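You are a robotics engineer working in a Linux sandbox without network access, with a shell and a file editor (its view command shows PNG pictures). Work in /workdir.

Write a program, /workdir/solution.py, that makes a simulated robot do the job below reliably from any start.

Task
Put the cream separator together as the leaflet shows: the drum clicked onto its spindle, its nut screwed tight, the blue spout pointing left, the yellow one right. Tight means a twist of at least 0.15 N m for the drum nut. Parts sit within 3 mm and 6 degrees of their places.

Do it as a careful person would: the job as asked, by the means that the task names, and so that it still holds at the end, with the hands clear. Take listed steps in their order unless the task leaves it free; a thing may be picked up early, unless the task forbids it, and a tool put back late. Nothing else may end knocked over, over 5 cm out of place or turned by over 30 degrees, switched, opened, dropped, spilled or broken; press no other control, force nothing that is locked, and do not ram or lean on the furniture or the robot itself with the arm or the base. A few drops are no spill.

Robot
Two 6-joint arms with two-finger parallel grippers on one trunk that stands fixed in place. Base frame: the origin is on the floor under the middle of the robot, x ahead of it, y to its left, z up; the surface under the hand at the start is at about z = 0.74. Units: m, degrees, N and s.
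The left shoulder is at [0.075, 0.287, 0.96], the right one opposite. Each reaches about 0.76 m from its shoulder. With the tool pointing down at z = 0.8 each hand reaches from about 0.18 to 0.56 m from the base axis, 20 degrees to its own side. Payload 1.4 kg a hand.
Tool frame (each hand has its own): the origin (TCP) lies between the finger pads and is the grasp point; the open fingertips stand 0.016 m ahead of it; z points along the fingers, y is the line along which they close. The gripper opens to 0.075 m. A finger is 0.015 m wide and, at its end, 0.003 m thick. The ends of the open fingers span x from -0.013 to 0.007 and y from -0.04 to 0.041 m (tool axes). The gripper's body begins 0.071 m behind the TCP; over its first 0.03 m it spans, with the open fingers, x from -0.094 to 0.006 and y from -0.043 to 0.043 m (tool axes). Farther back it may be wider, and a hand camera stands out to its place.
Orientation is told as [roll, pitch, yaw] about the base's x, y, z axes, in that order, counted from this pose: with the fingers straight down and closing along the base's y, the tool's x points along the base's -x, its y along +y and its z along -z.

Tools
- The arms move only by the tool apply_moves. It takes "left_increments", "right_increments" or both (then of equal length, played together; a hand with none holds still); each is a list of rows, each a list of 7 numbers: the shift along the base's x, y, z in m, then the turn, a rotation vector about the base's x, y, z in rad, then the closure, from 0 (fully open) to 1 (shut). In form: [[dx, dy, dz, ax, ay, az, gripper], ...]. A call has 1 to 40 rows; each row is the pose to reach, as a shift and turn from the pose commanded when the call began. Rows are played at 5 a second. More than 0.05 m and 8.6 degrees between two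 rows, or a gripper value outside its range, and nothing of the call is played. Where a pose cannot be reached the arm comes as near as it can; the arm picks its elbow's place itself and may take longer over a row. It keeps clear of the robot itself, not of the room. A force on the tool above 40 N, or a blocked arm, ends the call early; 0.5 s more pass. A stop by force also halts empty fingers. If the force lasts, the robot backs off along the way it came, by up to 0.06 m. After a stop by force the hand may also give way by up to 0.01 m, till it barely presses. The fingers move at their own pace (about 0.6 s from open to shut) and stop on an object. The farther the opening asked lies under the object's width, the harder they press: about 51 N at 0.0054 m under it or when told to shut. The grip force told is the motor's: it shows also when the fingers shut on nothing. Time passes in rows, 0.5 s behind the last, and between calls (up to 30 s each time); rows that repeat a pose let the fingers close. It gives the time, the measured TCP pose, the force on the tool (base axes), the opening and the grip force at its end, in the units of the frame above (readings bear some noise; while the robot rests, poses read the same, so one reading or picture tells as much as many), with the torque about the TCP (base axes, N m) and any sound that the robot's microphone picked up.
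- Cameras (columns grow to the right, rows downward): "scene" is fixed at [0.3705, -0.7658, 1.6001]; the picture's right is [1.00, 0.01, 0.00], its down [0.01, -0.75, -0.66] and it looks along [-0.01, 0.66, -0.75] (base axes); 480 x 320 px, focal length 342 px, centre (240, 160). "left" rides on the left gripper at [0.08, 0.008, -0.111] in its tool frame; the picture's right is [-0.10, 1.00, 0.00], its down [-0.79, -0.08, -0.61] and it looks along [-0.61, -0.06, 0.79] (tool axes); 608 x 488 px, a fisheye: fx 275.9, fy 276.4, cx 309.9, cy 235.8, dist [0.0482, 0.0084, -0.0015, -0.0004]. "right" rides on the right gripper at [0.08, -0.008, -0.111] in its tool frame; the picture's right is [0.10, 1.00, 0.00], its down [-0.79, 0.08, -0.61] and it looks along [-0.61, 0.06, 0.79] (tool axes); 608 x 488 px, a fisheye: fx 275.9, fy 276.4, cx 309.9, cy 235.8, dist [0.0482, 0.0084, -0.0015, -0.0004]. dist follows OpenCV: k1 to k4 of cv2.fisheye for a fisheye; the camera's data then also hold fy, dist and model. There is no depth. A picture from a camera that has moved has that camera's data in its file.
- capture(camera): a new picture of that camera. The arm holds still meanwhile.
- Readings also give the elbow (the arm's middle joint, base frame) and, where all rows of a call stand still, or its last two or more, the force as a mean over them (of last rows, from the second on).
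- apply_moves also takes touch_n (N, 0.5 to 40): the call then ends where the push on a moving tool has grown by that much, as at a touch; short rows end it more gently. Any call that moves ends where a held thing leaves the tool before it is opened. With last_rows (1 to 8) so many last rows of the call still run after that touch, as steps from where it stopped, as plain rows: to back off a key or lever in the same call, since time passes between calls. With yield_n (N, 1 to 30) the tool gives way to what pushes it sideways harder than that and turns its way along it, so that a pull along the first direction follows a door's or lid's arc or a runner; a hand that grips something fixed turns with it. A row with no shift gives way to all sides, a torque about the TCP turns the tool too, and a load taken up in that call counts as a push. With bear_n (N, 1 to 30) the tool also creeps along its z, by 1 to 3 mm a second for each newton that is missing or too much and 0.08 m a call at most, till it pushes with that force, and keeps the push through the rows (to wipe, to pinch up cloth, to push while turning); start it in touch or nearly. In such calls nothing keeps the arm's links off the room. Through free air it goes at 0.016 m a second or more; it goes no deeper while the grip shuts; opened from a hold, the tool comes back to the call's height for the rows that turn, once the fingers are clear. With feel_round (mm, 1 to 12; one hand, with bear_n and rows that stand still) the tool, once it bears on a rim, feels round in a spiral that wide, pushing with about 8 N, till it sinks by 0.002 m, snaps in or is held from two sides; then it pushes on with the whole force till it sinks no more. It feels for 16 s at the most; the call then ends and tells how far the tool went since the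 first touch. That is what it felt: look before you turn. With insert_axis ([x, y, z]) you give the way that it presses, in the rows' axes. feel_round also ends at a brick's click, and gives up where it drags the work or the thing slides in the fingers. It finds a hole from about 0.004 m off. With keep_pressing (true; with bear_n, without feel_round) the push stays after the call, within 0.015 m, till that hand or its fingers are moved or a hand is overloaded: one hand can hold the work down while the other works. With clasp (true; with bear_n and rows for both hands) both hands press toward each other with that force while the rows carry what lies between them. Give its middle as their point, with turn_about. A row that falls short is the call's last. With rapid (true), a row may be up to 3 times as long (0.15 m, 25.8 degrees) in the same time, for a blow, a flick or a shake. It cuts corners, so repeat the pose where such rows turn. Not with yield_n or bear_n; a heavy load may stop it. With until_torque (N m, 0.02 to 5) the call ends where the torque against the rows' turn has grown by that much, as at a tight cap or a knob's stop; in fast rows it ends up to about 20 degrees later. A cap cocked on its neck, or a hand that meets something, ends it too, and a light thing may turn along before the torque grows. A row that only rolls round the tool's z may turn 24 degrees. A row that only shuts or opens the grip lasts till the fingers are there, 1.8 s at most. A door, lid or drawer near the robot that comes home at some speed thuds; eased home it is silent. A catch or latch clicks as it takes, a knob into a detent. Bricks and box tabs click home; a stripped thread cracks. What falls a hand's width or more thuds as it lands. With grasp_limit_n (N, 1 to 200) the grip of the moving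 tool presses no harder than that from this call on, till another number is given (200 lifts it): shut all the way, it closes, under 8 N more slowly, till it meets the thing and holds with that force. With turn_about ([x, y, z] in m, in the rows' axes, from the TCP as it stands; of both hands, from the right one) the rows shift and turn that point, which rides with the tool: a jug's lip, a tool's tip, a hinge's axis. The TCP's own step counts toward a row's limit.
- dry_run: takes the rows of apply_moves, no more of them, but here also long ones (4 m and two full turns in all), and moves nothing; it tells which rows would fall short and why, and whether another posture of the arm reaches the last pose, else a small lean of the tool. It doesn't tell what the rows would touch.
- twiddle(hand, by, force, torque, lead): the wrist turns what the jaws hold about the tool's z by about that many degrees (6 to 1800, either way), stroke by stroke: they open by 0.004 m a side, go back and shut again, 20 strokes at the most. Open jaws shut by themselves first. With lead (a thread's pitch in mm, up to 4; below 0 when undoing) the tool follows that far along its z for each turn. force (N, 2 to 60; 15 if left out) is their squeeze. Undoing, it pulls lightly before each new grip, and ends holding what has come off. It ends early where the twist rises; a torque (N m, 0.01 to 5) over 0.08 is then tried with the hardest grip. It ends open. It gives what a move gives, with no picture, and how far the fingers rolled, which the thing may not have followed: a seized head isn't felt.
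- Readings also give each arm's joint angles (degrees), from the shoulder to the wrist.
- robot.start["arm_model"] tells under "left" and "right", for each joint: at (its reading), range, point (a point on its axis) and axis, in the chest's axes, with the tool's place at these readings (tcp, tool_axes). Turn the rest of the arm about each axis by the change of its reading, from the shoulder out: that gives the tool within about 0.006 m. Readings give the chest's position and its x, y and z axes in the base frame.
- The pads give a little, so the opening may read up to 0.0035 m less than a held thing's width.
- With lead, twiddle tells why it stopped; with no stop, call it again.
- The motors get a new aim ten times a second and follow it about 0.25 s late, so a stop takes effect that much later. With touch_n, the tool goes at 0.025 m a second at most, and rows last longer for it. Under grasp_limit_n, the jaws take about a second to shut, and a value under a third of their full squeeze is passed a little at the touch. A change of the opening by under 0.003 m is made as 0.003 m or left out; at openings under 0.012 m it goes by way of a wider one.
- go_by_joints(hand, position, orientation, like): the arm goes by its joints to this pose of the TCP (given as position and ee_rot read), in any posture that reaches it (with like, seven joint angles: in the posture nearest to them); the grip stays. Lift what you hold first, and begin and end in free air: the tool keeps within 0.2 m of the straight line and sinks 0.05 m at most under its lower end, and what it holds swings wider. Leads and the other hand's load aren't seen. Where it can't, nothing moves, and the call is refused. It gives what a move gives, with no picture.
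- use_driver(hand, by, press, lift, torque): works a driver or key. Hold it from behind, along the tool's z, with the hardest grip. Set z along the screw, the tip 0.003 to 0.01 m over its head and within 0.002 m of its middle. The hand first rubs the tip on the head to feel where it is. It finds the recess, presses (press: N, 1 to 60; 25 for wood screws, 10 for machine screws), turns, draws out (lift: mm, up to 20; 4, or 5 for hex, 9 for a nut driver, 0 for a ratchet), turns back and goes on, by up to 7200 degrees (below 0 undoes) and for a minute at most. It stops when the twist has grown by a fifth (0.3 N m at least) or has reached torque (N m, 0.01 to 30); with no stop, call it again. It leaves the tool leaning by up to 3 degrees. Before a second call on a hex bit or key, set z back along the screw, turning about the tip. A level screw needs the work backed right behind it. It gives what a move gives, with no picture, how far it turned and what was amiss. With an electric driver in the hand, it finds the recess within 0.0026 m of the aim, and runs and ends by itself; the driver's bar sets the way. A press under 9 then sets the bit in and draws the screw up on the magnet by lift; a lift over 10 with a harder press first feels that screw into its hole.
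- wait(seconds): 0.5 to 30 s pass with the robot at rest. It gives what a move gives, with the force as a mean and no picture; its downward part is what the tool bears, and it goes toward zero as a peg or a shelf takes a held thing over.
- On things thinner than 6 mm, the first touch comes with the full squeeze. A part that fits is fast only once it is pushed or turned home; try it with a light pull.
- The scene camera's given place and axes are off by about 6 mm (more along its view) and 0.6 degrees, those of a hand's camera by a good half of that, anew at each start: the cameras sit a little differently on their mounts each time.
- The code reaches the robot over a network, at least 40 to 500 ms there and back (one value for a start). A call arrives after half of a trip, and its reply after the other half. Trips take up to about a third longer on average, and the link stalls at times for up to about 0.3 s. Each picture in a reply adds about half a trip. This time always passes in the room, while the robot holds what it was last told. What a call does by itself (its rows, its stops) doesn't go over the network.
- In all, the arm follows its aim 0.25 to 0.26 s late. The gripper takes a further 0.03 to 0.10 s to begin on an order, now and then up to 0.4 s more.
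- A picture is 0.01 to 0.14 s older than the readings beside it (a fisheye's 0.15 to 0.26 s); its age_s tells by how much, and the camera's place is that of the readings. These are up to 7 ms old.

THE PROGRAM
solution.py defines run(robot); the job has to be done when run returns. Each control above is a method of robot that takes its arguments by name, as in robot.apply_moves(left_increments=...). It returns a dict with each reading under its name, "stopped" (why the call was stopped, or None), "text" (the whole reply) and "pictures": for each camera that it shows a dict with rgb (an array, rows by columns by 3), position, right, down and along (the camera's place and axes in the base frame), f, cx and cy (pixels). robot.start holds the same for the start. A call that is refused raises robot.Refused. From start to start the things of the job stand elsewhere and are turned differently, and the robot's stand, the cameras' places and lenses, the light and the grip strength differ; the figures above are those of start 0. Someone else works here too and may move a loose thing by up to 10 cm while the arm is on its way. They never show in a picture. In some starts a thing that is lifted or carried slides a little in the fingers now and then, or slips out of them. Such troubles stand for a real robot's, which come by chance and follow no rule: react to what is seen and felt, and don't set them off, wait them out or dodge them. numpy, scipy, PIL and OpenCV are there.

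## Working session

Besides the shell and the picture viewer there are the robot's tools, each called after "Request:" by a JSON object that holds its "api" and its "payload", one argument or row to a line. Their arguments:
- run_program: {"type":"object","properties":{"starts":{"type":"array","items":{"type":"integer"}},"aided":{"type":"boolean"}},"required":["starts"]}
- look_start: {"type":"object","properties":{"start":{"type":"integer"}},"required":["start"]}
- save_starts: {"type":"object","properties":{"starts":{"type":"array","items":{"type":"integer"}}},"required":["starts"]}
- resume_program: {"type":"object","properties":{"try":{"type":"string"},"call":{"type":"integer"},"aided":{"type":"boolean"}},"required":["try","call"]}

Start 0 reads:
t: 0.0
left_position: [0.2573, 0.0947, 0.999]
left_ee_rot: [-0.1, -0.7, -0.5]
left_contact_force: [0.3, 0.3, 0.0]
left_ft_torque: [0.01, 0.02, 0.02]
left_width: 0.075
left_grip_force: 0.0
left_joint angles: [40.6, 9.4, 0.0, 90.0, 80.1, 90.3, 40.1]
left_elbow: [0.1077, 0.2589, 1.22]
right_position: [0.3018, -0.1396, 0.9985]
right_ee_rot: [0.6, -0.1, 0.6]
right_contact_force: [0.0, 0.6, -0.2]
right_ft_torque: [0.02, 0.03, 0.01]
right_width: 0.075
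right_grip_force: 0.0
right_joint angles: [29.2, 12.1, 0.0, 86.9, 80.6, 89.5, 28.5]
right_elbow: [0.1262, -0.2631, 1.218]
chest position: [-0.0001, -0.0001, 0.96]
chest axes: [[1.0, -0.0002, 0.0], [0.0002, 1.0, 0.0], [0.0, 0.0, 1.0]]
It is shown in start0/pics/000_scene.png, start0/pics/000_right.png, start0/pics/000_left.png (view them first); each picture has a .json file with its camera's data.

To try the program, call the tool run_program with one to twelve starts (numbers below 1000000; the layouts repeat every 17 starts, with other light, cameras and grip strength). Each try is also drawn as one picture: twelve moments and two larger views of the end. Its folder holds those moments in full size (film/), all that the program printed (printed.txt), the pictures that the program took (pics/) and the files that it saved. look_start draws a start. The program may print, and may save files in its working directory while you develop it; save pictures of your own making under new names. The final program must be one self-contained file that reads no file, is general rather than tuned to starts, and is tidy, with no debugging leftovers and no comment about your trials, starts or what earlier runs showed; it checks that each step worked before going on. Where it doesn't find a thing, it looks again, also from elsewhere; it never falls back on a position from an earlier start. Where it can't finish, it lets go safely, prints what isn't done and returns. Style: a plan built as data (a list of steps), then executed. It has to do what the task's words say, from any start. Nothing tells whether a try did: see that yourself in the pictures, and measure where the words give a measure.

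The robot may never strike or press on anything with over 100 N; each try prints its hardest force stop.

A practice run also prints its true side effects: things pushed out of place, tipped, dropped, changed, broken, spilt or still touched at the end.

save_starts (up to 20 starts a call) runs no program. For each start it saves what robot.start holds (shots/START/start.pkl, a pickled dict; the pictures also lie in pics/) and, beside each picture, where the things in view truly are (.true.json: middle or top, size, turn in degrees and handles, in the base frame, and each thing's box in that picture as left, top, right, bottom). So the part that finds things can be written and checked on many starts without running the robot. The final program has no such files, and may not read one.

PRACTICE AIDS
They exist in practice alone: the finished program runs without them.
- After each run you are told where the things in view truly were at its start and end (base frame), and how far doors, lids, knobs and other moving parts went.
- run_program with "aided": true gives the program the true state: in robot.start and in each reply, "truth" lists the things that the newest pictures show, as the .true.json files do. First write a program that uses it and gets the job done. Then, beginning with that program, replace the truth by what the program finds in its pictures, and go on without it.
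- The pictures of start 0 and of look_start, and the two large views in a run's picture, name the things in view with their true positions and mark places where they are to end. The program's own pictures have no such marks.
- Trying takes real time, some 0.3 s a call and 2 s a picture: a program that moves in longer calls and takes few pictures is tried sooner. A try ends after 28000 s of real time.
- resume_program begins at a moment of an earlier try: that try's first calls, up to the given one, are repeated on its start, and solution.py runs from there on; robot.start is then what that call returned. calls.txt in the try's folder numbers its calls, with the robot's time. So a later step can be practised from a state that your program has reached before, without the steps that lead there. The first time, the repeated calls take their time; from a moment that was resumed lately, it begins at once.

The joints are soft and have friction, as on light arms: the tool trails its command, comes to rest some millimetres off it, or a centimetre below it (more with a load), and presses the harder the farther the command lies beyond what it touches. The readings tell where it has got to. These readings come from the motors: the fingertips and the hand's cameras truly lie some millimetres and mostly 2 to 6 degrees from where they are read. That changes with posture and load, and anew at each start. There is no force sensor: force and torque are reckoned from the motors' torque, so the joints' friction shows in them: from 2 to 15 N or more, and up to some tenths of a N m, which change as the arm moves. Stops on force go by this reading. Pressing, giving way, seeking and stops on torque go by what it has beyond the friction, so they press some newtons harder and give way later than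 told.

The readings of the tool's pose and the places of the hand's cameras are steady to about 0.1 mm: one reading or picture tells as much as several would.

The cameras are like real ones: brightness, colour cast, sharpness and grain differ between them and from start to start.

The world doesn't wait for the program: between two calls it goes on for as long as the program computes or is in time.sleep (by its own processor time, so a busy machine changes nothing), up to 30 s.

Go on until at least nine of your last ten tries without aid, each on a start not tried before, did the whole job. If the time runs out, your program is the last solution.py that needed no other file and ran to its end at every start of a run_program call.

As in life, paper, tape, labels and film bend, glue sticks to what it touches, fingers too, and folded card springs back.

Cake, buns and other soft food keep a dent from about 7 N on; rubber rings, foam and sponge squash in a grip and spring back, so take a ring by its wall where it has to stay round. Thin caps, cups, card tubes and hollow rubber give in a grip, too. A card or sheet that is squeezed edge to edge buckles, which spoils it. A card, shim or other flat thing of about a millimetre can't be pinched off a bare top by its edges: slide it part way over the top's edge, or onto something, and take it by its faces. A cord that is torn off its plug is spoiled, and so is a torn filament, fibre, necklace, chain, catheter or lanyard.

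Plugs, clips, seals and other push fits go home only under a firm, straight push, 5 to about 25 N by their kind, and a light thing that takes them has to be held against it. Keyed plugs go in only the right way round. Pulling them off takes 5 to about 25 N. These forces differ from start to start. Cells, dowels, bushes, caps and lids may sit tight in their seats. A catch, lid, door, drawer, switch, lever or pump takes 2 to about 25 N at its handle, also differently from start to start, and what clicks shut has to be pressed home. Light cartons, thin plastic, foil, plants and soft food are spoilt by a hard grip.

```bash
cd /workdir; ls -laR . | head -50; cat start0/pics/*.json; nproc; free -g; python3 -c "import cv2, numpy, scipy; print(cv2.__version__, numpy.__version__, scipy.__version__)"; pip list 2>/dev/null
```

```text
.:
total 16
drwxr-xr-x  4 agent agent 4096 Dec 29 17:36 .
drwxr-xr-x 22 root  root  4096 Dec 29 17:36 ..
drwxr-xr-x  2 agent agent 4096 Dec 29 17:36 pics
drwxr-xr-x  3 agent agent 4096 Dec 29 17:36 start0

./pics:
total 8
drwxr-xr-x 2 agent agent 4096 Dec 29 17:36 .
drwxr-xr-x 4 agent agent 4096 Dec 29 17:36 ..

./start0:
total 12
drwxr-xr-x 3 agent agent 4096 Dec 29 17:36 .
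drwxr-xr-x 4 agent agent 4096 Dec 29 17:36 ..
drwxr-xr-x 2 agent agent 4096 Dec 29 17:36 pics

./start0/pics:
total 1168
drwxr-xr-x 2 agent agent   4096 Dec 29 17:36 .
drwxr-xr-x 3 agent agent   4096 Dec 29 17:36 ..
-rw-r--r-- 1 agent agent    273 Jan  1  1970 000_left.json
-rw-r--r-- 1 agent agent 437098 Jan  1  1970 000_left.png
-rw-r--r-- 1 agent agent    274 Jan  1  1970 000_right.json
-rw-r--r-- 1 agent agent 450849 Jan  1  1970 000_right.png
-rw-r--r-- 1 agent agent    198 Jan  1  1970 000_scene.json
-rw-r--r-- 1 agent agent 279289 Jan  1  1970 000_scene.png
{"position": [0.1763, 0.103, 1.1091], "right": [0.1068, 0.9943, -0.0011], "down": [0.7797, -0.083, 0.6206], "along": [0.617, -0.0671, -0.784], "f": 275.9, "cx": 309.9, "cy": 235.8, "fy": 276.4, "dist": [0.0482, 0.0084, -0.0015, -0.0004], "model": "fisheye", "age_s": 0.171}{"position": [0.2218, -0.1485, 1.1092], "right": [-0.1079, 0.9941, 0.0095], "down": [0.7861, 0.0794, 0.6129], "along": [0.6086, 0.0736, -0.7901], "f": 275.9, "cx": 309.9, "cy": 235.8, "fy": 276.4, "dist": [0.0482, 0.0084, -0.0015, -0.0004], "model": "fisheye", "age_s": 0.2}{"position": [0.3705, -0.7658, 1.6001], "right": [0.9999, 0.0115, 0.0], "down": [0.0086, -0.7478, -0.6639], "along": [-0.0077, 0.6639, -0.7478], "f": 342.2, "cx": 240.0, "cy": 160.0, "age_s": 0.127}2
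               total        used        free      shared  buff/cache   available
Mem:               3           0           3           0           0           3
Swap:              0           0           0
4.12.0 2.3.5 1.16.1
```

View /workdir/start0/pics/000_scene.png

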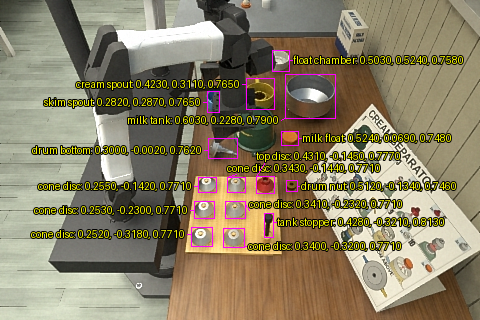

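View /workdir/start0/pics/000_right.png

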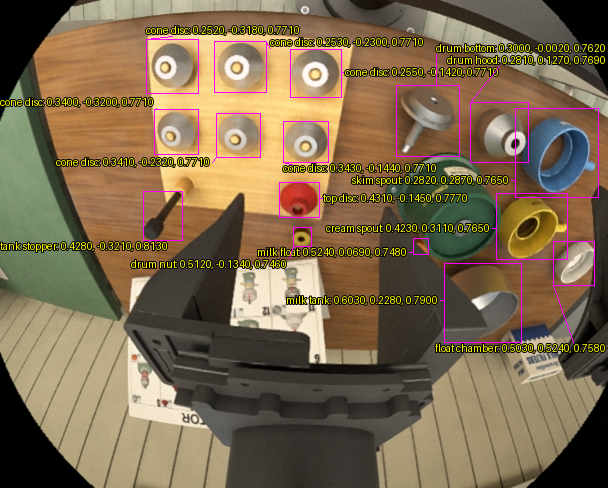

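View /workdir/start0/pics/000_left.png

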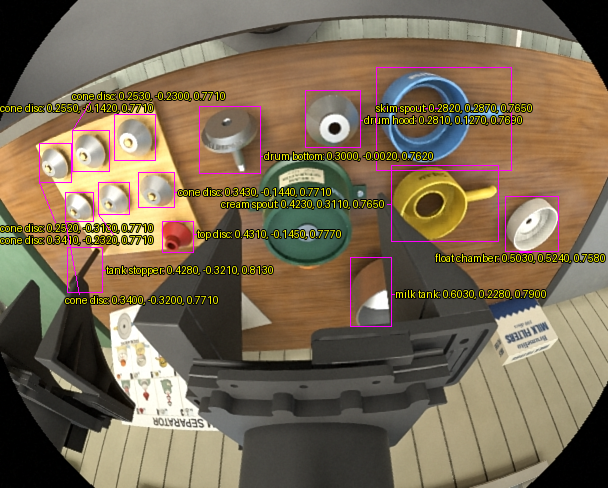

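Request:
{"api": "save_starts", "payload": {
  "starts": [0,1,2,3,4,5,6,7,8,9,10,11,12,13,14,15,16]
}}

```text
shots/0: start.pkl, pics/000_scene.true.json, pics/000_right.true.json, pics/000_left.true.json
shots/1: start.pkl, pics/000_scene.true.json, pics/000_right.true.json, pics/000_left.true.json
shots/2: start.pkl, pics/000_scene.true.json, pics/000_right.true.json, pics/000_left.true.json
shots/3: start.pkl, pics/000_scene.true.json, pics/000_right.true.json, pics/000_left.true.json
shots/4: start.pkl, pics/000_scene.true.json, pics/000_right.true.json, pics/000_left.true.json
shots/5: start.pkl, pics/000_scene.true.json, pics/000_right.true.json, pics/000_left.true.json
shots/6: start.pkl, pics/000_scene.true.json, pics/000_right.true.json, pics/000_left.true.json
shots/7: start.pkl, pics/000_scene.true.json, pics/000_right.true.json, pics/000_left.true.json
shots/8: start.pkl, pics/000_scene.true.json, pics/000_right.true.json, pics/000_left.true.json
shots/9: start.pkl, pics/000_scene.true.json, pics/000_right.true.json, pics/000_left.true.json
shots/10: start.pkl, pics/000_scene.true.json, pics/000_right.true.json, pics/000_left.true.json
shots/11: start.pkl, pics/000_scene.true.json, pics/000_right.true.json, pics/000_left.true.json
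shots/12: start.pkl, pics/000_scene.true.json, pics/000_right.true.json, pics/000_left.true.json
shots/13: start.pkl, pics/000_scene.true.json, pics/000_right.true.json, pics/000_left.true.json
shots/14: start.pkl, pics/000_scene.true.json, pics/000_right.true.json, pics/000_left.true.json
shots/15: start.pkl, pics/000_scene.true.json, pics/000_right.true.json, pics/000_left.true.json
shots/16: start.pkl, pics/000_scene.true.json, pics/000_right.true.json, pics/000_left.true.json
```

Request:
{"api": "look_start", "payload": {
  "start": 1
}}

```text
t: 0.0
left_position: [0.2941, 0.1553, 0.9992]
left_ee_rot: [-0.7, -0.1, -0.4]
left_contact_force: [0.7, 0.6, -0.6]
left_ft_torque: [-0.03, -0.02, 0.01]
left_width: 0.0749
left_grip_force: 0.0
left_joint angles: [27.3, 8.8, 0.0, 90.7, 80.1, 89.4, 26.8]
left_elbow: [0.1141, 0.2719, 1.2211]
right_position: [0.3103, -0.1215, 0.9991]
right_ee_rot: [0.2, -0.3, 0.7]
right_contact_force: [0.9, -0.6, 1.1]
right_ft_torque: [0.02, -0.01, -0.02]
right_width: 0.0749
right_grip_force: 0.2
right_joint angles: [31.3, 15.9, 0.0, 82.1, 81.7, 89.9, 30.6]
right_elbow: [0.1391, -0.2519, 1.2141]
chest position: [0.0, 0.0001, 0.9599]
chest axes: [[1.0, -0.0002, 0.0], [0.0002, 1.0, 0.0], [0.0, 0.0, 1.0]]
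pictures: runs/002_start1/pics/000_scene.png, runs/002_start1/pics/000_right.png, runs/002_start1/pics/000_left.png
```

```bash
cd /workdir; ls -R shots/0 runs; cat shots/0/pics/000_scene.true.json; echo; cat shots/0/pics/000_left.true.json; python3 -c "
import pickle
d=pickle.load(open('shots/0/start.pkl','rb'))
for k,v in d.items():
    if k=='pictures':
        for c,p in v.items():
            print(c,{a:(b if a!='rgb' else b.shape) for a,b in p.items()})
    else: print(k,v)
"
```

```text
runs:
002_start1

runs/002_start1:
pics

runs/002_start1/pics:
000_left.json
000_left.png
000_right.json
000_right.png
000_scene.json
000_scene.png

shots/0:
pics
start.pkl

shots/0/pics:
000_left.json
000_left.png
000_left.true.json
000_right.json
000_right.png
000_right.true.json
000_scene.json
000_scene.png
000_scene.true.json
{"time_s": 0.0, "things": [{"name": "cone disc", "centre": [0.255, -0.142, 0.771], "size": [0.056, 0.056, 0.018], "yaw": -91.0, "tilt": 0, "foot_top_z": [0.762, 0.78], "box": [198, 177, 216, 192]}, {"name": "cone disc", "centre": [0.253, -0.23, 0.771], "size": [0.056, 0.056, 0.018], "yaw": -91.0, "tilt": 0, "foot_top_z": [0.762, 0.78], "box": [194, 201, 214, 218]}, {"name": "cone disc", "centre": [0.252, -0.318, 0.771], "size": [0.056, 0.056, 0.018], "yaw": -91.0, "tilt": 0, "foot_top_z": [0.762, 0.78], "box": [191, 227, 212, 246]}, {"name": "cone disc", "centre": [0.343, -0.144, 0.771], "size": [0.056, 0.056, 0.018], "yaw": -91.0, "tilt": 0, "foot_top_z": [0.762, 0.78], "box": [227, 177, 245, 192]}, {"name": "cone disc", "centre": [0.341, -0.232, 0.771], "size": [0.056, 0.056, 0.018], "yaw": -91.0, "tilt": 0, "foot_top_z": [0.762, 0.78], "box": [225, 201, 245, 218]}, {"name": "cone disc", "centre": [0.34, -0.32, 0.771], "size": [0.056, 0.056, 0.018], "yaw":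 -91.0, "tilt": 0, "foot_top_z": [0.762, 0.78], "box": [223, 228, 244, 247]}, {"name": "top disc", "centre": [0.431, -0.145, 0.777], "size": [0.056, 0.056, 0.03], "yaw": -91.0, "tilt": 0, "foot_top_z": [0.762, 0.792], "box": [256, 176, 274, 193]}, {"name": "drum hood", "centre": [0.281, 0.127, 0.769], "size": [0.066, 0.066, 0.058], "yaw": 82.0, "tilt": 0, "foot_top_z": [0.74, 0.798]}, {"name": "skim spout", "centre": [0.282, 0.287, 0.765], "size": [0.188, 0.11, 0.05], "yaw": 91.0, "tilt": 0, "foot_top_z": [0.74, 0.79], "box": [207, 91, 219, 112]}, {"name": "cream spout", "centre": [0.423, 0.311, 0.765], "size": [0.188, 0.11, 0.05], "yaw": 93.0, "tilt": 0, "foot_top_z": [0.74, 0.79], "box": [246, 78, 274, 109]}, {"name": "float chamber", "centre": [0.503, 0.524, 0.758], "size": [0.11, 0.11, 0.036], "yaw": 24.0, "tilt": 0, "foot_top_z": [0.74, 0.776], "box": [272, 50, 289, 71]}, {"name": "milk float", "centre": [0.524, 0.069, 0.748], "size": [0.056, 0.056, 0.016], "yaw": -125.0, "tilt": 0, "foot_top_z": [0.74, 0.757], "box": [281, 131, 298, 145]}, {"name": "milk tank", "centre": [0.603, 0.228, 0.79], "size": [0.17, 0.17, 0.1], "yaw": -100.0, "tilt": 0, "foot_top_z": [0.74, 0.84], "box": [285, 74, 335, 118]}, {"name": "tank stopper", "centre": [0.428, -0.321, 0.813], "size": [0.022, 0.022, 0.122], "yaw": -91.0, "tilt": 0, "foot_top_z": [0.752, 0.874], "box": [264, 213, 273, 237]}, {"name": "drum bottom", "centre": [0.3, -0.002, 0.762], "size": [0.072, 0.072, 0.088], "yaw": -9.0, "tilt": 113, "foot_top_z": [0.711, 0.814], "box": [208, 138, 237, 158]}, {"name": "drum nut", "centre": [0.512, -0.134, 0.746], "size": [0.03, 0.03, 0.013], "yaw": -156.0, "tilt": 0, "foot_top_z": [0.74, 0.753], "box": [286, 180, 297, 191]}]}
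{"time_s": 0.0, "things": [{"name": "cone disc", "centre": [0.255, -0.142, 0.771], "size": [0.056, 0.056, 0.018], "yaw": -91.0, "tilt": 0, "foot_top_z": [0.762, 0.78], "box": [114, 114, 155, 160]}, {"name": "cone disc", "centre": [0.253, -0.23, 0.771], "size": [0.056, 0.056, 0.018], "yaw": -91.0, "tilt": 0, "foot_top_z": [0.762, 0.78], "box": [72, 130, 109, 171]}, {"name": "cone disc", "centre": [0.252, -0.318, 0.771], "size": [0.056, 0.056, 0.018], "yaw": -91.0, "tilt": 0, "foot_top_z": [0.762, 0.78], "box": [39, 143, 71, 182]}, {"name": "cone disc", "centre": [0.343, -0.144, 0.771], "size": [0.056, 0.056, 0.018], "yaw": -91.0, "tilt": 0, "foot_top_z": [0.762, 0.78], "box": [138, 172, 174, 207]}, {"name": "cone disc", "centre": [0.341, -0.232, 0.771], "size": [0.056, 0.056, 0.018], "yaw": -91.0, "tilt": 0, "foot_top_z": [0.762, 0.78], "box": [98, 182, 129, 214]}, {"name": "cone disc", "centre": [0.34, -0.32, 0.771], "size": [0.056, 0.056, 0.018], "yaw": -91.0, "tilt": 0, "foot_top_z": [0.762, 0.78], "box": [65, 192, 93, 221]}, {"name": "top disc", "centre": [0.431, -0.145, 0.777], "size": [0.056, 0.056, 0.03], "yaw": -91.0, "tilt": 0, "foot_top_z": [0.762, 0.792], "box": [162, 221, 193, 252]}, {"name": "drum hood", "centre": [0.281, 0.127, 0.769], "size": [0.066, 0.066, 0.058], "yaw": 82.0, "tilt": 0, "foot_top_z": [0.74, 0.798], "box": [305, 90, 360, 147]}, {"name": "skim spout", "centre": [0.282, 0.287, 0.765], "size": [0.188, 0.11, 0.05], "yaw": 91.0, "tilt": 0, "foot_top_z": [0.74, 0.79], "box": [376, 67, 511, 170]}, {"name": "cream spout", "centre": [0.423, 0.311, 0.765], "size": [0.188, 0.11, 0.05], "yaw": 93.0, "tilt": 0, "foot_top_z": [0.74, 0.79], "box": [391, 165, 498, 241]}, {"name": "float chamber", "centre": [0.503, 0.524, 0.758], "size": [0.11, 0.11, 0.036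], "yaw": 24.0, "tilt": 0, "foot_top_z": [0.74, 0.776], "box": [505, 196, 558, 251]}, {"name": "milk float", "centre": [0.524, 0.069, 0.748], "size": [0.056, 0.056, 0.016], "yaw": -125.0, "tilt": 0, "foot_top_z": [0.74, 0.757]}, {"name": "milk tank", "centre": [0.603, 0.228, 0.79], "size": [0.17, 0.17, 0.1], "yaw": -100.0, "tilt": 0, "foot_top_z": [0.74, 0.84], "box": [350, 257, 391, 326]}, {"name": "tank stopper", "centre": [0.428, -0.321, 0.813], "size": [0.022, 0.022, 0.122], "yaw": -91.0, "tilt": 0, "foot_top_z": [0.752, 0.874], "box": [67, 247, 102, 292]}, {"name": "drum bottom", "centre": [0.3, -0.002, 0.762], "size": [0.072, 0.072, 0.088], "yaw": -9.0, "tilt": 113, "foot_top_z": [0.711, 0.814], "box": [199, 106, 260, 173]}, {"name": "drum nut", "centre": [0.512, -0.134, 0.746], "size": [0.03, 0.03, 0.013], "yaw": -156.0, "tilt": 0, "foot_top_z": [0.74, 0.753]}]}stopped None
text t: 0.0
left_position: [0.2573, 0.0947, 0.999]
left_ee_rot: [-0.1, -0.7, -0.5]
left_contact_force: [0.3, 0.3, 0.0]
left_ft_torque: [0.01, 0.02, 0.02]
left_width: 0.075
left_grip_force: 0.0
left_joint angles: [40.6, 9.4, 0.0, 90.0, 80.1, 90.3, 40.1]
left_elbow: [0.1077, 0.2589, 1.22]
right_position: [0.3018, -0.1396, 0.9985]
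right_ee_rot: [0.6, -0.1, 0.6]
right_contact_force: [0.0, 0.6, -0.2]
right_ft_torque: [0.02, 0.03, 0.01]
right_width: 0.075
right_grip_force: 0.0
right_joint angles: [29.2, 12.1, 0.0, 86.9, 80.6, 89.5, 28.5]
right_elbow: [0.1262, -0.2631, 1.218]
chest position: [-0.0001, -0.0001, 0.96]
chest axes: [[1.0, -0.0002, 0.0], [0.0002, 1.0, 0.0], [0.0, 0.0, 1.0]]
t 0.0
left_position [0.2573, 0.0947, 0.999]
left_ee_rot [-0.1, -0.7, -0.5]
left_contact_force [0.3, 0.3, 0.0]
left_ft_torque [0.01, 0.02, 0.02]
left_width 0.075
left_grip_force 0.0
left_joint angles [40.6, 9.4, 0.0, 90.0, 80.1, 90.3, 40.1]
left_elbow [0.1077, 0.2589, 1.22]
right_position [0.3018, -0.1396, 0.9985]
right_ee_rot [0.6, -0.1, 0.6]
right_contact_force [0.0, 0.6, -0.2]
right_ft_torque [0.02, 0.03, 0.01]
right_width 0.075
right_grip_force 0.0
right_joint angles [29.2, 12.1, 0.0, 86.9, 80.6, 89.5, 28.5]
right_elbow [0.1262, -0.2631, 1.218]
chest position [-0.0001, -0.0001, 0.96]
chest axes [[1.0, -0.0002, 0.0], [0.0002, 1.0, 0.0], [0.0, 0.0, 1.0]]
scene {'position': array([ 0.3705, -0.7658,  1.6001]), 'right': array([0.9999, 0.0115, 0.    ]), 'down': array([ 0.0086, -0.7478, -0.6639]), 'along': array([-0.0077,  0.6639, -0.7478]), 'f': 342.2, 'cx': 240.0, 'cy': 160.0, 'age_s': 0.127, 'rgb': (320, 480, 3)}
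right {'position': array([ 0.2218, -0.1485,  1.1092]), 'right': array([-0.1079,  0.9941,  0.0095]), 'down': array([0.7861, 0.0794, 0.6129]), 'along': array([ 0.6086,  0.0736, -0.7901]), 'f': 275.9, 'cx': 309.9, 'cy': 235.8, 'fy': 276.4, 'dist': array([ 0.0482,  0.0084, -0.0015, -0.0004]), 'model': 'fisheye', 'age_s': 0.2, 'rgb': (488, 608, 3)}
left {'position': array([0.1763, 0.103 , 1.1091]), 'right': array([ 0.1068,  0.9943, -0.0011]), 'down': array([ 0.7797, -0.083 ,  0.6206]), 'along': array([ 0.617 , -0.0671, -0.784 ]), 'f': 275.9, 'cx': 309.9, 'cy': 235.8, 'fy': 276.4, 'dist': array([ 0.0482,  0.0084, -0.0015, -0.0004]), 'model': 'fisheye', 'age_s': 0.171, 'rgb': (488, 608, 3)}
arm_model {'left': {'at': [40.64, 9.4, 0.0, 89.96, 80.05, 90.34, 40.11], 'range': [[-148.0, 173.0], [-88.0, 118.0], [0.0, 0.0], [2.0, 175.0], [-88.0, 88.0], [2.0, 178.0], [-118.0, 118.0]], 'point': [[0.06, 0.3, -0.0409], [0.0752, 0.287, 0.0], [0.0752, 0.287, 0.0], [0.1079, 0.2589, 0.2605], [0.2987, 0.0951, 0.2798], [0.3293, 0.0689, 0.2062], [0.2997, 0.0945, 0.1705]], 'axis': [[0.0, 0.0, -1.0], [0.6512, 0.7589, 0.0], [0.0, 0.0, 0.0], [0.6512, 0.7589, 0.0], [0.6512, 0.7589, 0.0], [0.7588, -0.6512, 0.0101], [-0.0116, 0.002, 0.9999]], 'slides': [False, False, False, False, False, False, False], 'tcp': [0.2573, 0.0947, 0.039], 'tool_axes': [[-0.9999, 0.0091, -0.0116], [0.0092, 1.0, -0.0019], [0.0116, -0.002, -0.9999]]}, 'right': {'at': [29.17, 12.11, 0.0, 86.94, 80.64, 89.53, 28.55], 'range': [[-148.0, 173.0], [-88.0, 118.0], [0.0, 0.0], [2.0, 175.0], [-88.0, 88.0], [2.0, 178.0], [-118.0, 118.0]], 'point': [[0.06, -0.3, -0.0409], [0.0775, -0.2902, 0.0], [0.0775, -0.2902, 0.0], [0.1258, -0.2632, 0.2581], [0.3453, -0.1407, 0.2789], [0.3802, -0.1213, 0.2051], [0.3457, -0.1402, 0.1696]], 'axis': [[0.0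, 0.0, 1.0], [-0.4874, 0.8732, 0.0], [0.0, 0.0, 0.0], [-0.4874, 0.8732, 0.0], [-0.4874, 0.8732, 0.0], [-0.8732, -0.4874, -0.0055], [0.0008, 0.0098, -1.0]], 'slides': [False, False, False, False, False, False, False], 'tcp': [0.3018, -0.1394, 0.0385], 'tool_axes': [[-0.9999, -0.0109, -0.001], [-0.0109, 0.9999, 0.0098], [0.0008, 0.0098, -1.0]]}}
```

View /workdir/runs/002_start1/pics/000_scene.png

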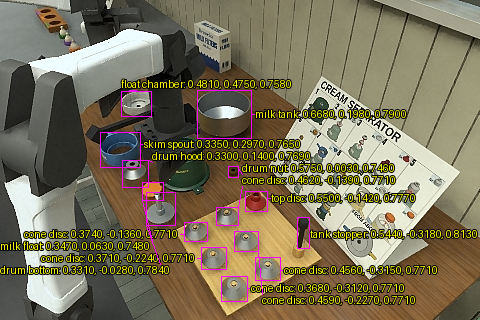

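```bash
cd /workdir; mkdir -p v; cat > mont.py <<'E'
import sys, cv2, numpy as np
def mont(files,out,cols,scale=1.0,labels=None):
    ims=[cv2.imread(f) if isinstance(f,str) else f for f in files]
    ims=[cv2.resize(i,None,fx=scale,fy=scale,interpolation=cv2.INTER_CUBIC if scale>1 else cv2.INTER_AREA) for i in ims]
    h=max(i.shape[0] for i in ims); w=max(i.shape[1] for i in ims)
    rows=(len(ims)+cols-1)//cols
    M=np.zeros((rows*h,cols*w,3),np.uint8)
    for k,i in enumerate(ims):
        r,c=divmod(k,cols); M[r*h:r*h+i.shape[0],c*w:c*w+i.shape[1]]=i
        if labels: cv2.putText(M,str(labels[k]),(c*w+4,r*h+16),0,0.55,(0,255,255),2)
    cv2.imwrite(out,M)
E
python3 -c "
from mont import *
mont([f'shots/{i}/pics/000_scene.png' for i in range(9)],'v/a.png',3,1.25,list(range(9)))
mont([f'shots/{i}/pics/000_scene.png' for i in range(9,17)],'v/b.png',3,1.25,list(range(9,17)))
"
python3 - <<'E'
import json,glob,pickle
for i in range(17):
    T={}
    for c in ['scene','left','right']:
        for t in json.load(open(f'/workdir/shots/{i}/pics/000_{c}.true.json'))['things']:
            T[(t['name'],tuple(t['centre']))]=t
    d=pickle.load(open(f'/workdir/shots/{i}/start.pkl','rb'))
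    print('---',i,d['pictures']['scene']['position'],d['pictures']['scene']['f'])
    print('; '.join(f"{k[0]} {t['centre']} y{t['yaw']} t{t['tilt']}" for k,t in sorted(T.items()) if k[0]!='cone disc'))
    print('discs',[t['centre'][:2] for k,t in sorted(T.items()) if k[0]=='cone disc'])
E
```

```text
--- 0 [ 0.3705 -0.7658  1.6001] 342.2
cream spout [0.423, 0.311, 0.765] y93.0 t0; drum bottom [0.3, -0.002, 0.762] y-9.0 t113; drum hood [0.281, 0.127, 0.769] y82.0 t0; drum nut [0.512, -0.134, 0.746] y-156.0 t0; float chamber [0.503, 0.524, 0.758] y24.0 t0; milk float [0.524, 0.069, 0.748] y-125.0 t0; milk tank [0.603, 0.228, 0.79] y-100.0 t0; skim spout [0.282, 0.287, 0.765] y91.0 t0; tank stopper [0.428, -0.321, 0.813] y-91.0 t0; top disc [0.431, -0.145, 0.777] y-91.0 t0
discs [[0.252, -0.318], [0.253, -0.23], [0.255, -0.142], [0.34, -0.32], [0.341, -0.232], [0.343, -0.144]]
--- 1 [ 0.1457 -0.6587  1.498 ] 371.8
cream spout [0.48, 0.289, 0.765] y90.0 t0; drum bottom [0.331, -0.028, 0.784] y-92.0 t0; drum hood [0.33, 0.14, 0.769] y-90.0 t0; drum nut [0.575, 0.003, 0.746] y-129.0 t0; float chamber [0.481, 0.475, 0.758] y-89.0 t0; milk float [0.347, 0.063, 0.748] y90.0 t0; milk tank [0.668, 0.198, 0.79] y-32.0 t0; skim spout [0.335, 0.297, 0.765] y90.0 t0; tank stopper [0.544, -0.318, 0.813] y-92.0 t0; top disc [0.55, -0.142, 0.777] y-92.0 t0
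discs [[0.368, -0.312], [0.371, -0.224], [0.374, -0.136], [0.456, -0.315], [0.459, -0.227], [0.462, -0.139]]
--- 2 [0.1246 0.8323 1.4262] 348.6
cream spout [0.397, 0.27, 0.765] y92.0 t0; drum bottom [0.215, -0.091, 0.784] y-90.0 t0; drum hood [0.455, -0.019, 0.769] y-156.0 t0; drum nut [0.488, -0.128, 0.746] y-175.0 t0; float chamber [0.41, 0.458, 0.758] y168.0 t0; milk float [0.191, -0.004, 0.748] y-85.0 t0; milk tank [0.625, 0.27, 0.79] y131.0 t0; skim spout [0.234, 0.207, 0.765] y89.0 t0; tank stopper [0.44, -0.382, 0.813] y-78.0 t0; top disc [0.402, -0.21, 0.777] y-78.0 t0
discs [[0.23, -0.248], [0.249, -0.334], [0.268, -0.42], [0.316, -0.229], [0.335, -0.315], [0.354, -0.401]]
--- 3 [-0.433  -0.6242  1.8142] 439.6
cream spout [0.455, 0.169, 0.765] y-83.0 t0; drum bottom [0.467, -0.1, 0.762] y-57.0 t113; drum hood [0.626, 0.1, 0.769] y57.0 t0; drum nut [0.551, -0.268, 0.746] y-148.0 t0; float chamber [0.321, 0.521, 0.758] y-83.0 t0; milk float [0.272, 0.07, 0.748] y-168.0 t0; milk tank [0.586, 0.412, 0.79] y75.0 t0; skim spout [0.269, 0.261, 0.765] y85.0 t0; tank stopper [0.463, -0.358, 0.813] y-90.0 t0; top disc [0.463, -0.182, 0.777] y-90.0 t0
discs [[0.287, -0.358], [0.287, -0.27], [0.287, -0.182], [0.375, -0.358], [0.375, -0.27], [0.375, -0.182]]
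--- 4 [ 0.1971 -0.2633  1.841 ] 295.1
cream spout [0.451, 0.234, 0.765] y-100.0 t0; drum bottom [0.291, 0.038, 0.762] y91.0 t113; drum hood [0.307, 0.133, 0.769] y-143.0 t0; drum nut [0.448, -0.092, 0.746] y-177.0 t0; float chamber [0.439, 0.422, 0.758] y80.0 t0; milk float [0.515, 0.061, 0.748] y149.0 t0; milk tank [0.68, 0.254, 0.79] y67.0 t0; skim spout [0.277, 0.325, 0.765] y88.0 t0; tank stopper [0.464, -0.375, 0.813] y-87.0 t0; top disc [0.456, -0.199, 0.777] y-87.0 t0
discs [[0.28, -0.207], [0.284, -0.295], [0.288, -0.383], [0.368, -0.203], [0.372, -0.291], [0.376, -0.379]]
--- 5 [ 0.1332 -0.499   1.7267] 319.2
cream spout [0.461, 0.233, 0.765] y104.0 t0; drum bottom [0.319, 0.073, 0.762] y2.0 t113; drum hood [0.492, -0.129, 0.769] y-165.0 t0; drum nut [0.403, -0.147, 0.746] y95.0 t0; float chamber [0.379, 0.463, 0.758] y-166.0 t0; milk float [0.293, -0.122, 0.748] y-49.0 t0; milk tank [0.671, 0.135, 0.79] y154.0 t0; skim spout [0.286, 0.24, 0.765] y78.0 t0; tank stopper [0.465, -0.44, 0.813] y-93.0 t0; top disc [0.473, -0.264, 0.777] y-93.0 t0
discs [[0.289, -0.431], [0.293, -0.343], [0.298, -0.256], [0.377, -0.436], [0.381, -0.348], [0.386, -0.26]]
--- 6 [ 0.2473 -0.9151  1.185 ] 439.6
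cream spout [0.464, 0.209, 0.765] y105.0 t0; drum bottom [0.321, -0.077, 0.784] y-71.0 t0; drum hood [0.266, 0.139, 0.769] y-64.0 t0; drum nut [0.527, 0.053, 0.746] y-11.0 t0; float chamber [0.566, 0.42, 0.758] y-70.0 t0; milk float [0.304, 0.041, 0.748] y17.0 t0; milk tank [0.662, 0.092, 0.79] y-86.0 t0; skim spout [0.283, 0.427, 0.765] y80.0 t0; tank stopper [0.471, -0.402, 0.813] y-100.0 t0; top disc [0.501, -0.229, 0.777] y-100.0 t0
discs [[0.297, -0.371], [0.313, -0.285], [0.328, -0.198], [0.384, -0.387], [0.399, -0.3], [0.414, -0.213]]
--- 7 [ 0.1027 -0.6882  1.4108] 406.3
cream spout [0.383, 0.293, 0.765] y100.0 t0; drum bottom [0.32, -0.02, 0.762] y-39.0 t113; drum hood [0.44, -0.052, 0.769] y-151.0 t0; drum nut [0.495, -0.182, 0.746] y-153.0 t0; float chamber [0.466, 0.478, 0.758] y-86.0 t0; milk float [0.231, 0.145, 0.748] y93.0 t0; milk tank [0.604, 0.292, 0.79] y-68.0 t0; skim spout [0.236, 0.412, 0.765] y93.0 t0; tank stopper [0.383, -0.343, 0.813] y-92.0 t0; top disc [0.389, -0.167, 0.777] y-92.0 t0
discs [[0.207, -0.336], [0.21, -0.248], [0.213, -0.161], [0.295, -0.34], [0.298, -0.252], [0.301, -0.164]]
--- 8 [ 0.0685 -0.631   1.49  ] 439.6
cream spout [0.526, 0.143, 0.765] y-91.0 t0; drum bottom [0.649, -0.057, 0.762] y-19.0 t113; drum hood [0.394, 0.039, 0.769] y41.0 t0; drum nut [0.676, -0.255, 0.746] y36.0 t0; float chamber [0.486, 0.47, 0.758] y-17.0 t0; milk float [0.406, -0.065, 0.748] y93.0 t0; milk tank [0.708, 0.257, 0.79] y-91.0 t0; skim spout [0.384, 0.247, 0.765] y86.0 t0; tank stopper [0.589, -0.375, 0.813] y-85.0 t0; top disc [0.572, -0.2, 0.777] y-85.0 t0
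discs [[0.397, -0.216], [0.405, -0.304], [0.414, -0.392], [0.485, -0.208], [0.493, -0.296], [0.501, -0.383]]
--- 9 [-0.0527 -0.7515  1.4447] 436.0
cream spout [0.39, 0.235, 0.765] y74.0 t0; drum bottom [0.295, -0.143, 0.762] y-155.0 t113; drum hood [0.232, 0.106, 0.769] y-84.0 t0; drum nut [0.496, -0.214, 0.746] y154.0 t0; float chamber [0.345, 0.485, 0.758] y-22.0 t0; milk float [0.218, -0.013, 0.748] y-11.0 t0; milk tank [0.6, 0.298, 0.79] y23.0 t0; skim spout [0.214, 0.256, 0.765] y87.0 t0; tank stopper [0.405, -0.427, 0.813] y-91.0 t0; top disc [0.408, -0.251, 0.777] y-91.0 t0
discs [[0.229, -0.425], [0.23, -0.337], [0.232, -0.249], [0.317, -0.426], [0.318, -0.338], [0.32, -0.25]]
--- 10 [-0.1909 -1.2274  2.0088] 439.6
cream spout [0.428, 0.271, 0.765] y71.0 t0; drum bottom [0.241, 0.003, 0.762] y105.0 t113; drum hood [0.246, 0.12, 0.769] y123.0 t0; drum nut [0.544, -0.043, 0.746] y-175.0 t0; float chamber [0.289, 0.505, 0.758] y92.0 t0; milk float [0.558, 0.021, 0.748] y4.0 t0; milk tank [0.648, 0.28, 0.79] y58.0 t0; skim spout [0.249, 0.314, 0.765] y96.0 t0; tank stopper [0.39, -0.36, 0.813] y-84.0 t0; top disc [0.372, -0.185, 0.777] y-84.0 t0
discs [[0.197, -0.203], [0.206, -0.291], [0.215, -0.378], [0.285, -0.194], [0.293, -0.282], [0.302, -0.369]]
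--- 11 [ 0.121  -0.7215  1.5083] 329.7
cream spout [0.381, 0.193, 0.765] y98.0 t0; drum bottom [0.263, -0.075, 0.762] y70.0 t113; drum hood [0.495, -0.026, 0.769] y108.0 t0; drum nut [0.449, -0.132, 0.746] y-136.0 t0; float chamber [0.301, 0.481, 0.758] y27.0 t0; milk float [0.234, 0.029, 0.748] y-92.0 t0; milk tank [0.622, 0.231, 0.79] y123.0 t0; skim spout [0.23, 0.251, 0.765] y97.0 t0; tank stopper [0.485, -0.416, 0.813] y-90.0 t0; top disc [0.484, -0.24, 0.777] y-90.0 t0
discs [[0.308, -0.33], [0.308, -0.242], [0.309, -0.418], [0.396, -0.329], [0.396, -0.241], [0.397, -0.417]]
--- 12 [0.0467 0.2861 1.8807] 333.8
cream spout [0.418, 0.237, 0.765] y86.0 t0; drum bottom [0.236, 0.104, 0.762] y123.0 t113; drum hood [0.576, 0.139, 0.769] y73.0 t0; drum nut [0.428, -0.347, 0.753] y88.0 t29; float chamber [0.314, 0.601, 0.758] y-83.0 t0; milk float [0.422, -0.007, 0.748] y75.0 t0; milk tank [0.624, 0.337, 0.79] y49.0 t0; skim spout [0.238, 0.39, 0.765] y97.0 t0; tank stopper [0.376, -0.34, 0.813] y-92.0 t0; top disc [0.382, -0.164, 0.777] y-92.0 t0
discs [[0.2, -0.334], [0.203, -0.246], [0.207, -0.158], [0.288, -0.337], [0.291, -0.249], [0.294, -0.161]]
--- 13 [ 0.1134 -0.6112  1.5145] 368.4
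cream spout [0.49, 0.374, 0.765] y96.0 t0; drum bottom [0.26, 0.027, 0.784] y-115.0 t0; drum hood [0.313, 0.237, 0.769] y-139.0 t0; drum nut [0.42, 0.04, 0.751] y-43.0 t21; float chamber [0.689, 0.376, 0.758] y30.0 t0; milk float [0.276, 0.134, 0.748] y-118.0 t0; milk tank [0.687, 0.166, 0.79] y-103.0 t0; skim spout [0.297, 0.425, 0.765] y73.0 t0; tank stopper [0.544, -0.274, 0.813] y-76.0 t0; top disc [0.501, -0.103, 0.777] y-76.0 t0
discs [[0.331, -0.146], [0.352, -0.231], [0.373, -0.317], [0.416, -0.125], [0.437, -0.21], [0.459, -0.295]]
--- 14 [0.2678 0.8301 1.458 ] 324.3
cream spout [0.403, 0.2, 0.765] y-95.0 t0; drum bottom [0.234, -0.11, 0.762] y169.0 t113; drum hood [0.237, 0.137, 0.769] y-78.0 t0; drum nut [0.44, -0.118, 0.746] y96.0 t0; float chamber [0.386, 0.435, 0.758] y-64.0 t0; milk float [0.505, 0.027, 0.748] y-93.0 t0; milk tank [0.611, 0.303, 0.79] y-37.0 t0; skim spout [0.231, 0.306, 0.765] y86.0 t0; tank stopper [0.425, -0.388, 0.813] y-88.0 t0; top disc [0.419, -0.212, 0.777] y-88.0 t0
discs [[0.243, -0.219], [0.246, -0.307], [0.25, -0.395], [0.331, -0.215], [0.334, -0.303], [0.337, -0.391]]
--- 15 [-0.1234 -1.1516  1.1985] 439.6
cream spout [0.43, 0.269, 0.765] y92.0 t0; drum bottom [0.268, -0.078, 0.762] y168.0 t113; drum hood [0.547, 0.173, 0.769] y23.0 t0; drum nut [0.525, 0.073, 0.746] y-171.0 t0; float chamber [0.382, 0.494, 0.758] y1.0 t0; milk float [0.326, 0.094, 0.748] y31.0 t0; milk tank [0.743, 0.256, 0.79] y124.0 t0; skim spout [0.262, 0.301, 0.765] y88.0 t0; tank stopper [0.499, -0.358, 0.813] y-65.0 t0; top disc [0.425, -0.198, 0.777] y-65.0 t0
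discs [[0.265, -0.272], [0.302, -0.352], [0.339, -0.432], [0.345, -0.235], [0.382, -0.315], [0.419, -0.395]]
--- 16 [-0.476  -0.9392  2.0944] 439.6
cream spout [0.422, 0.374, 0.765] y89.0 t0; drum bottom [0.487, 0.025, 0.762] y-88.0 t113; drum hood [0.278, 0.196, 0.769] y149.0 t0; drum nut [0.639, -0.049, 0.746] y120.0 t0; float chamber [0.37, 0.581, 0.758] y166.0 t0; milk float [0.305, 0.032, 0.748] y-87.0 t0; milk tank [0.603, 0.385, 0.79] y-176.0 t0; skim spout [0.268, 0.397, 0.765] y87.0 t0; tank stopper [0.467, -0.256, 0.813] y-76.0 t0; top disc [0.423, -0.085, 0.777] y-76.0 t0
discs [[0.253, -0.129], [0.274, -0.214], [0.296, -0.299], [0.338, -0.107], [0.36, -0.192], [0.381, -0.278]]
```

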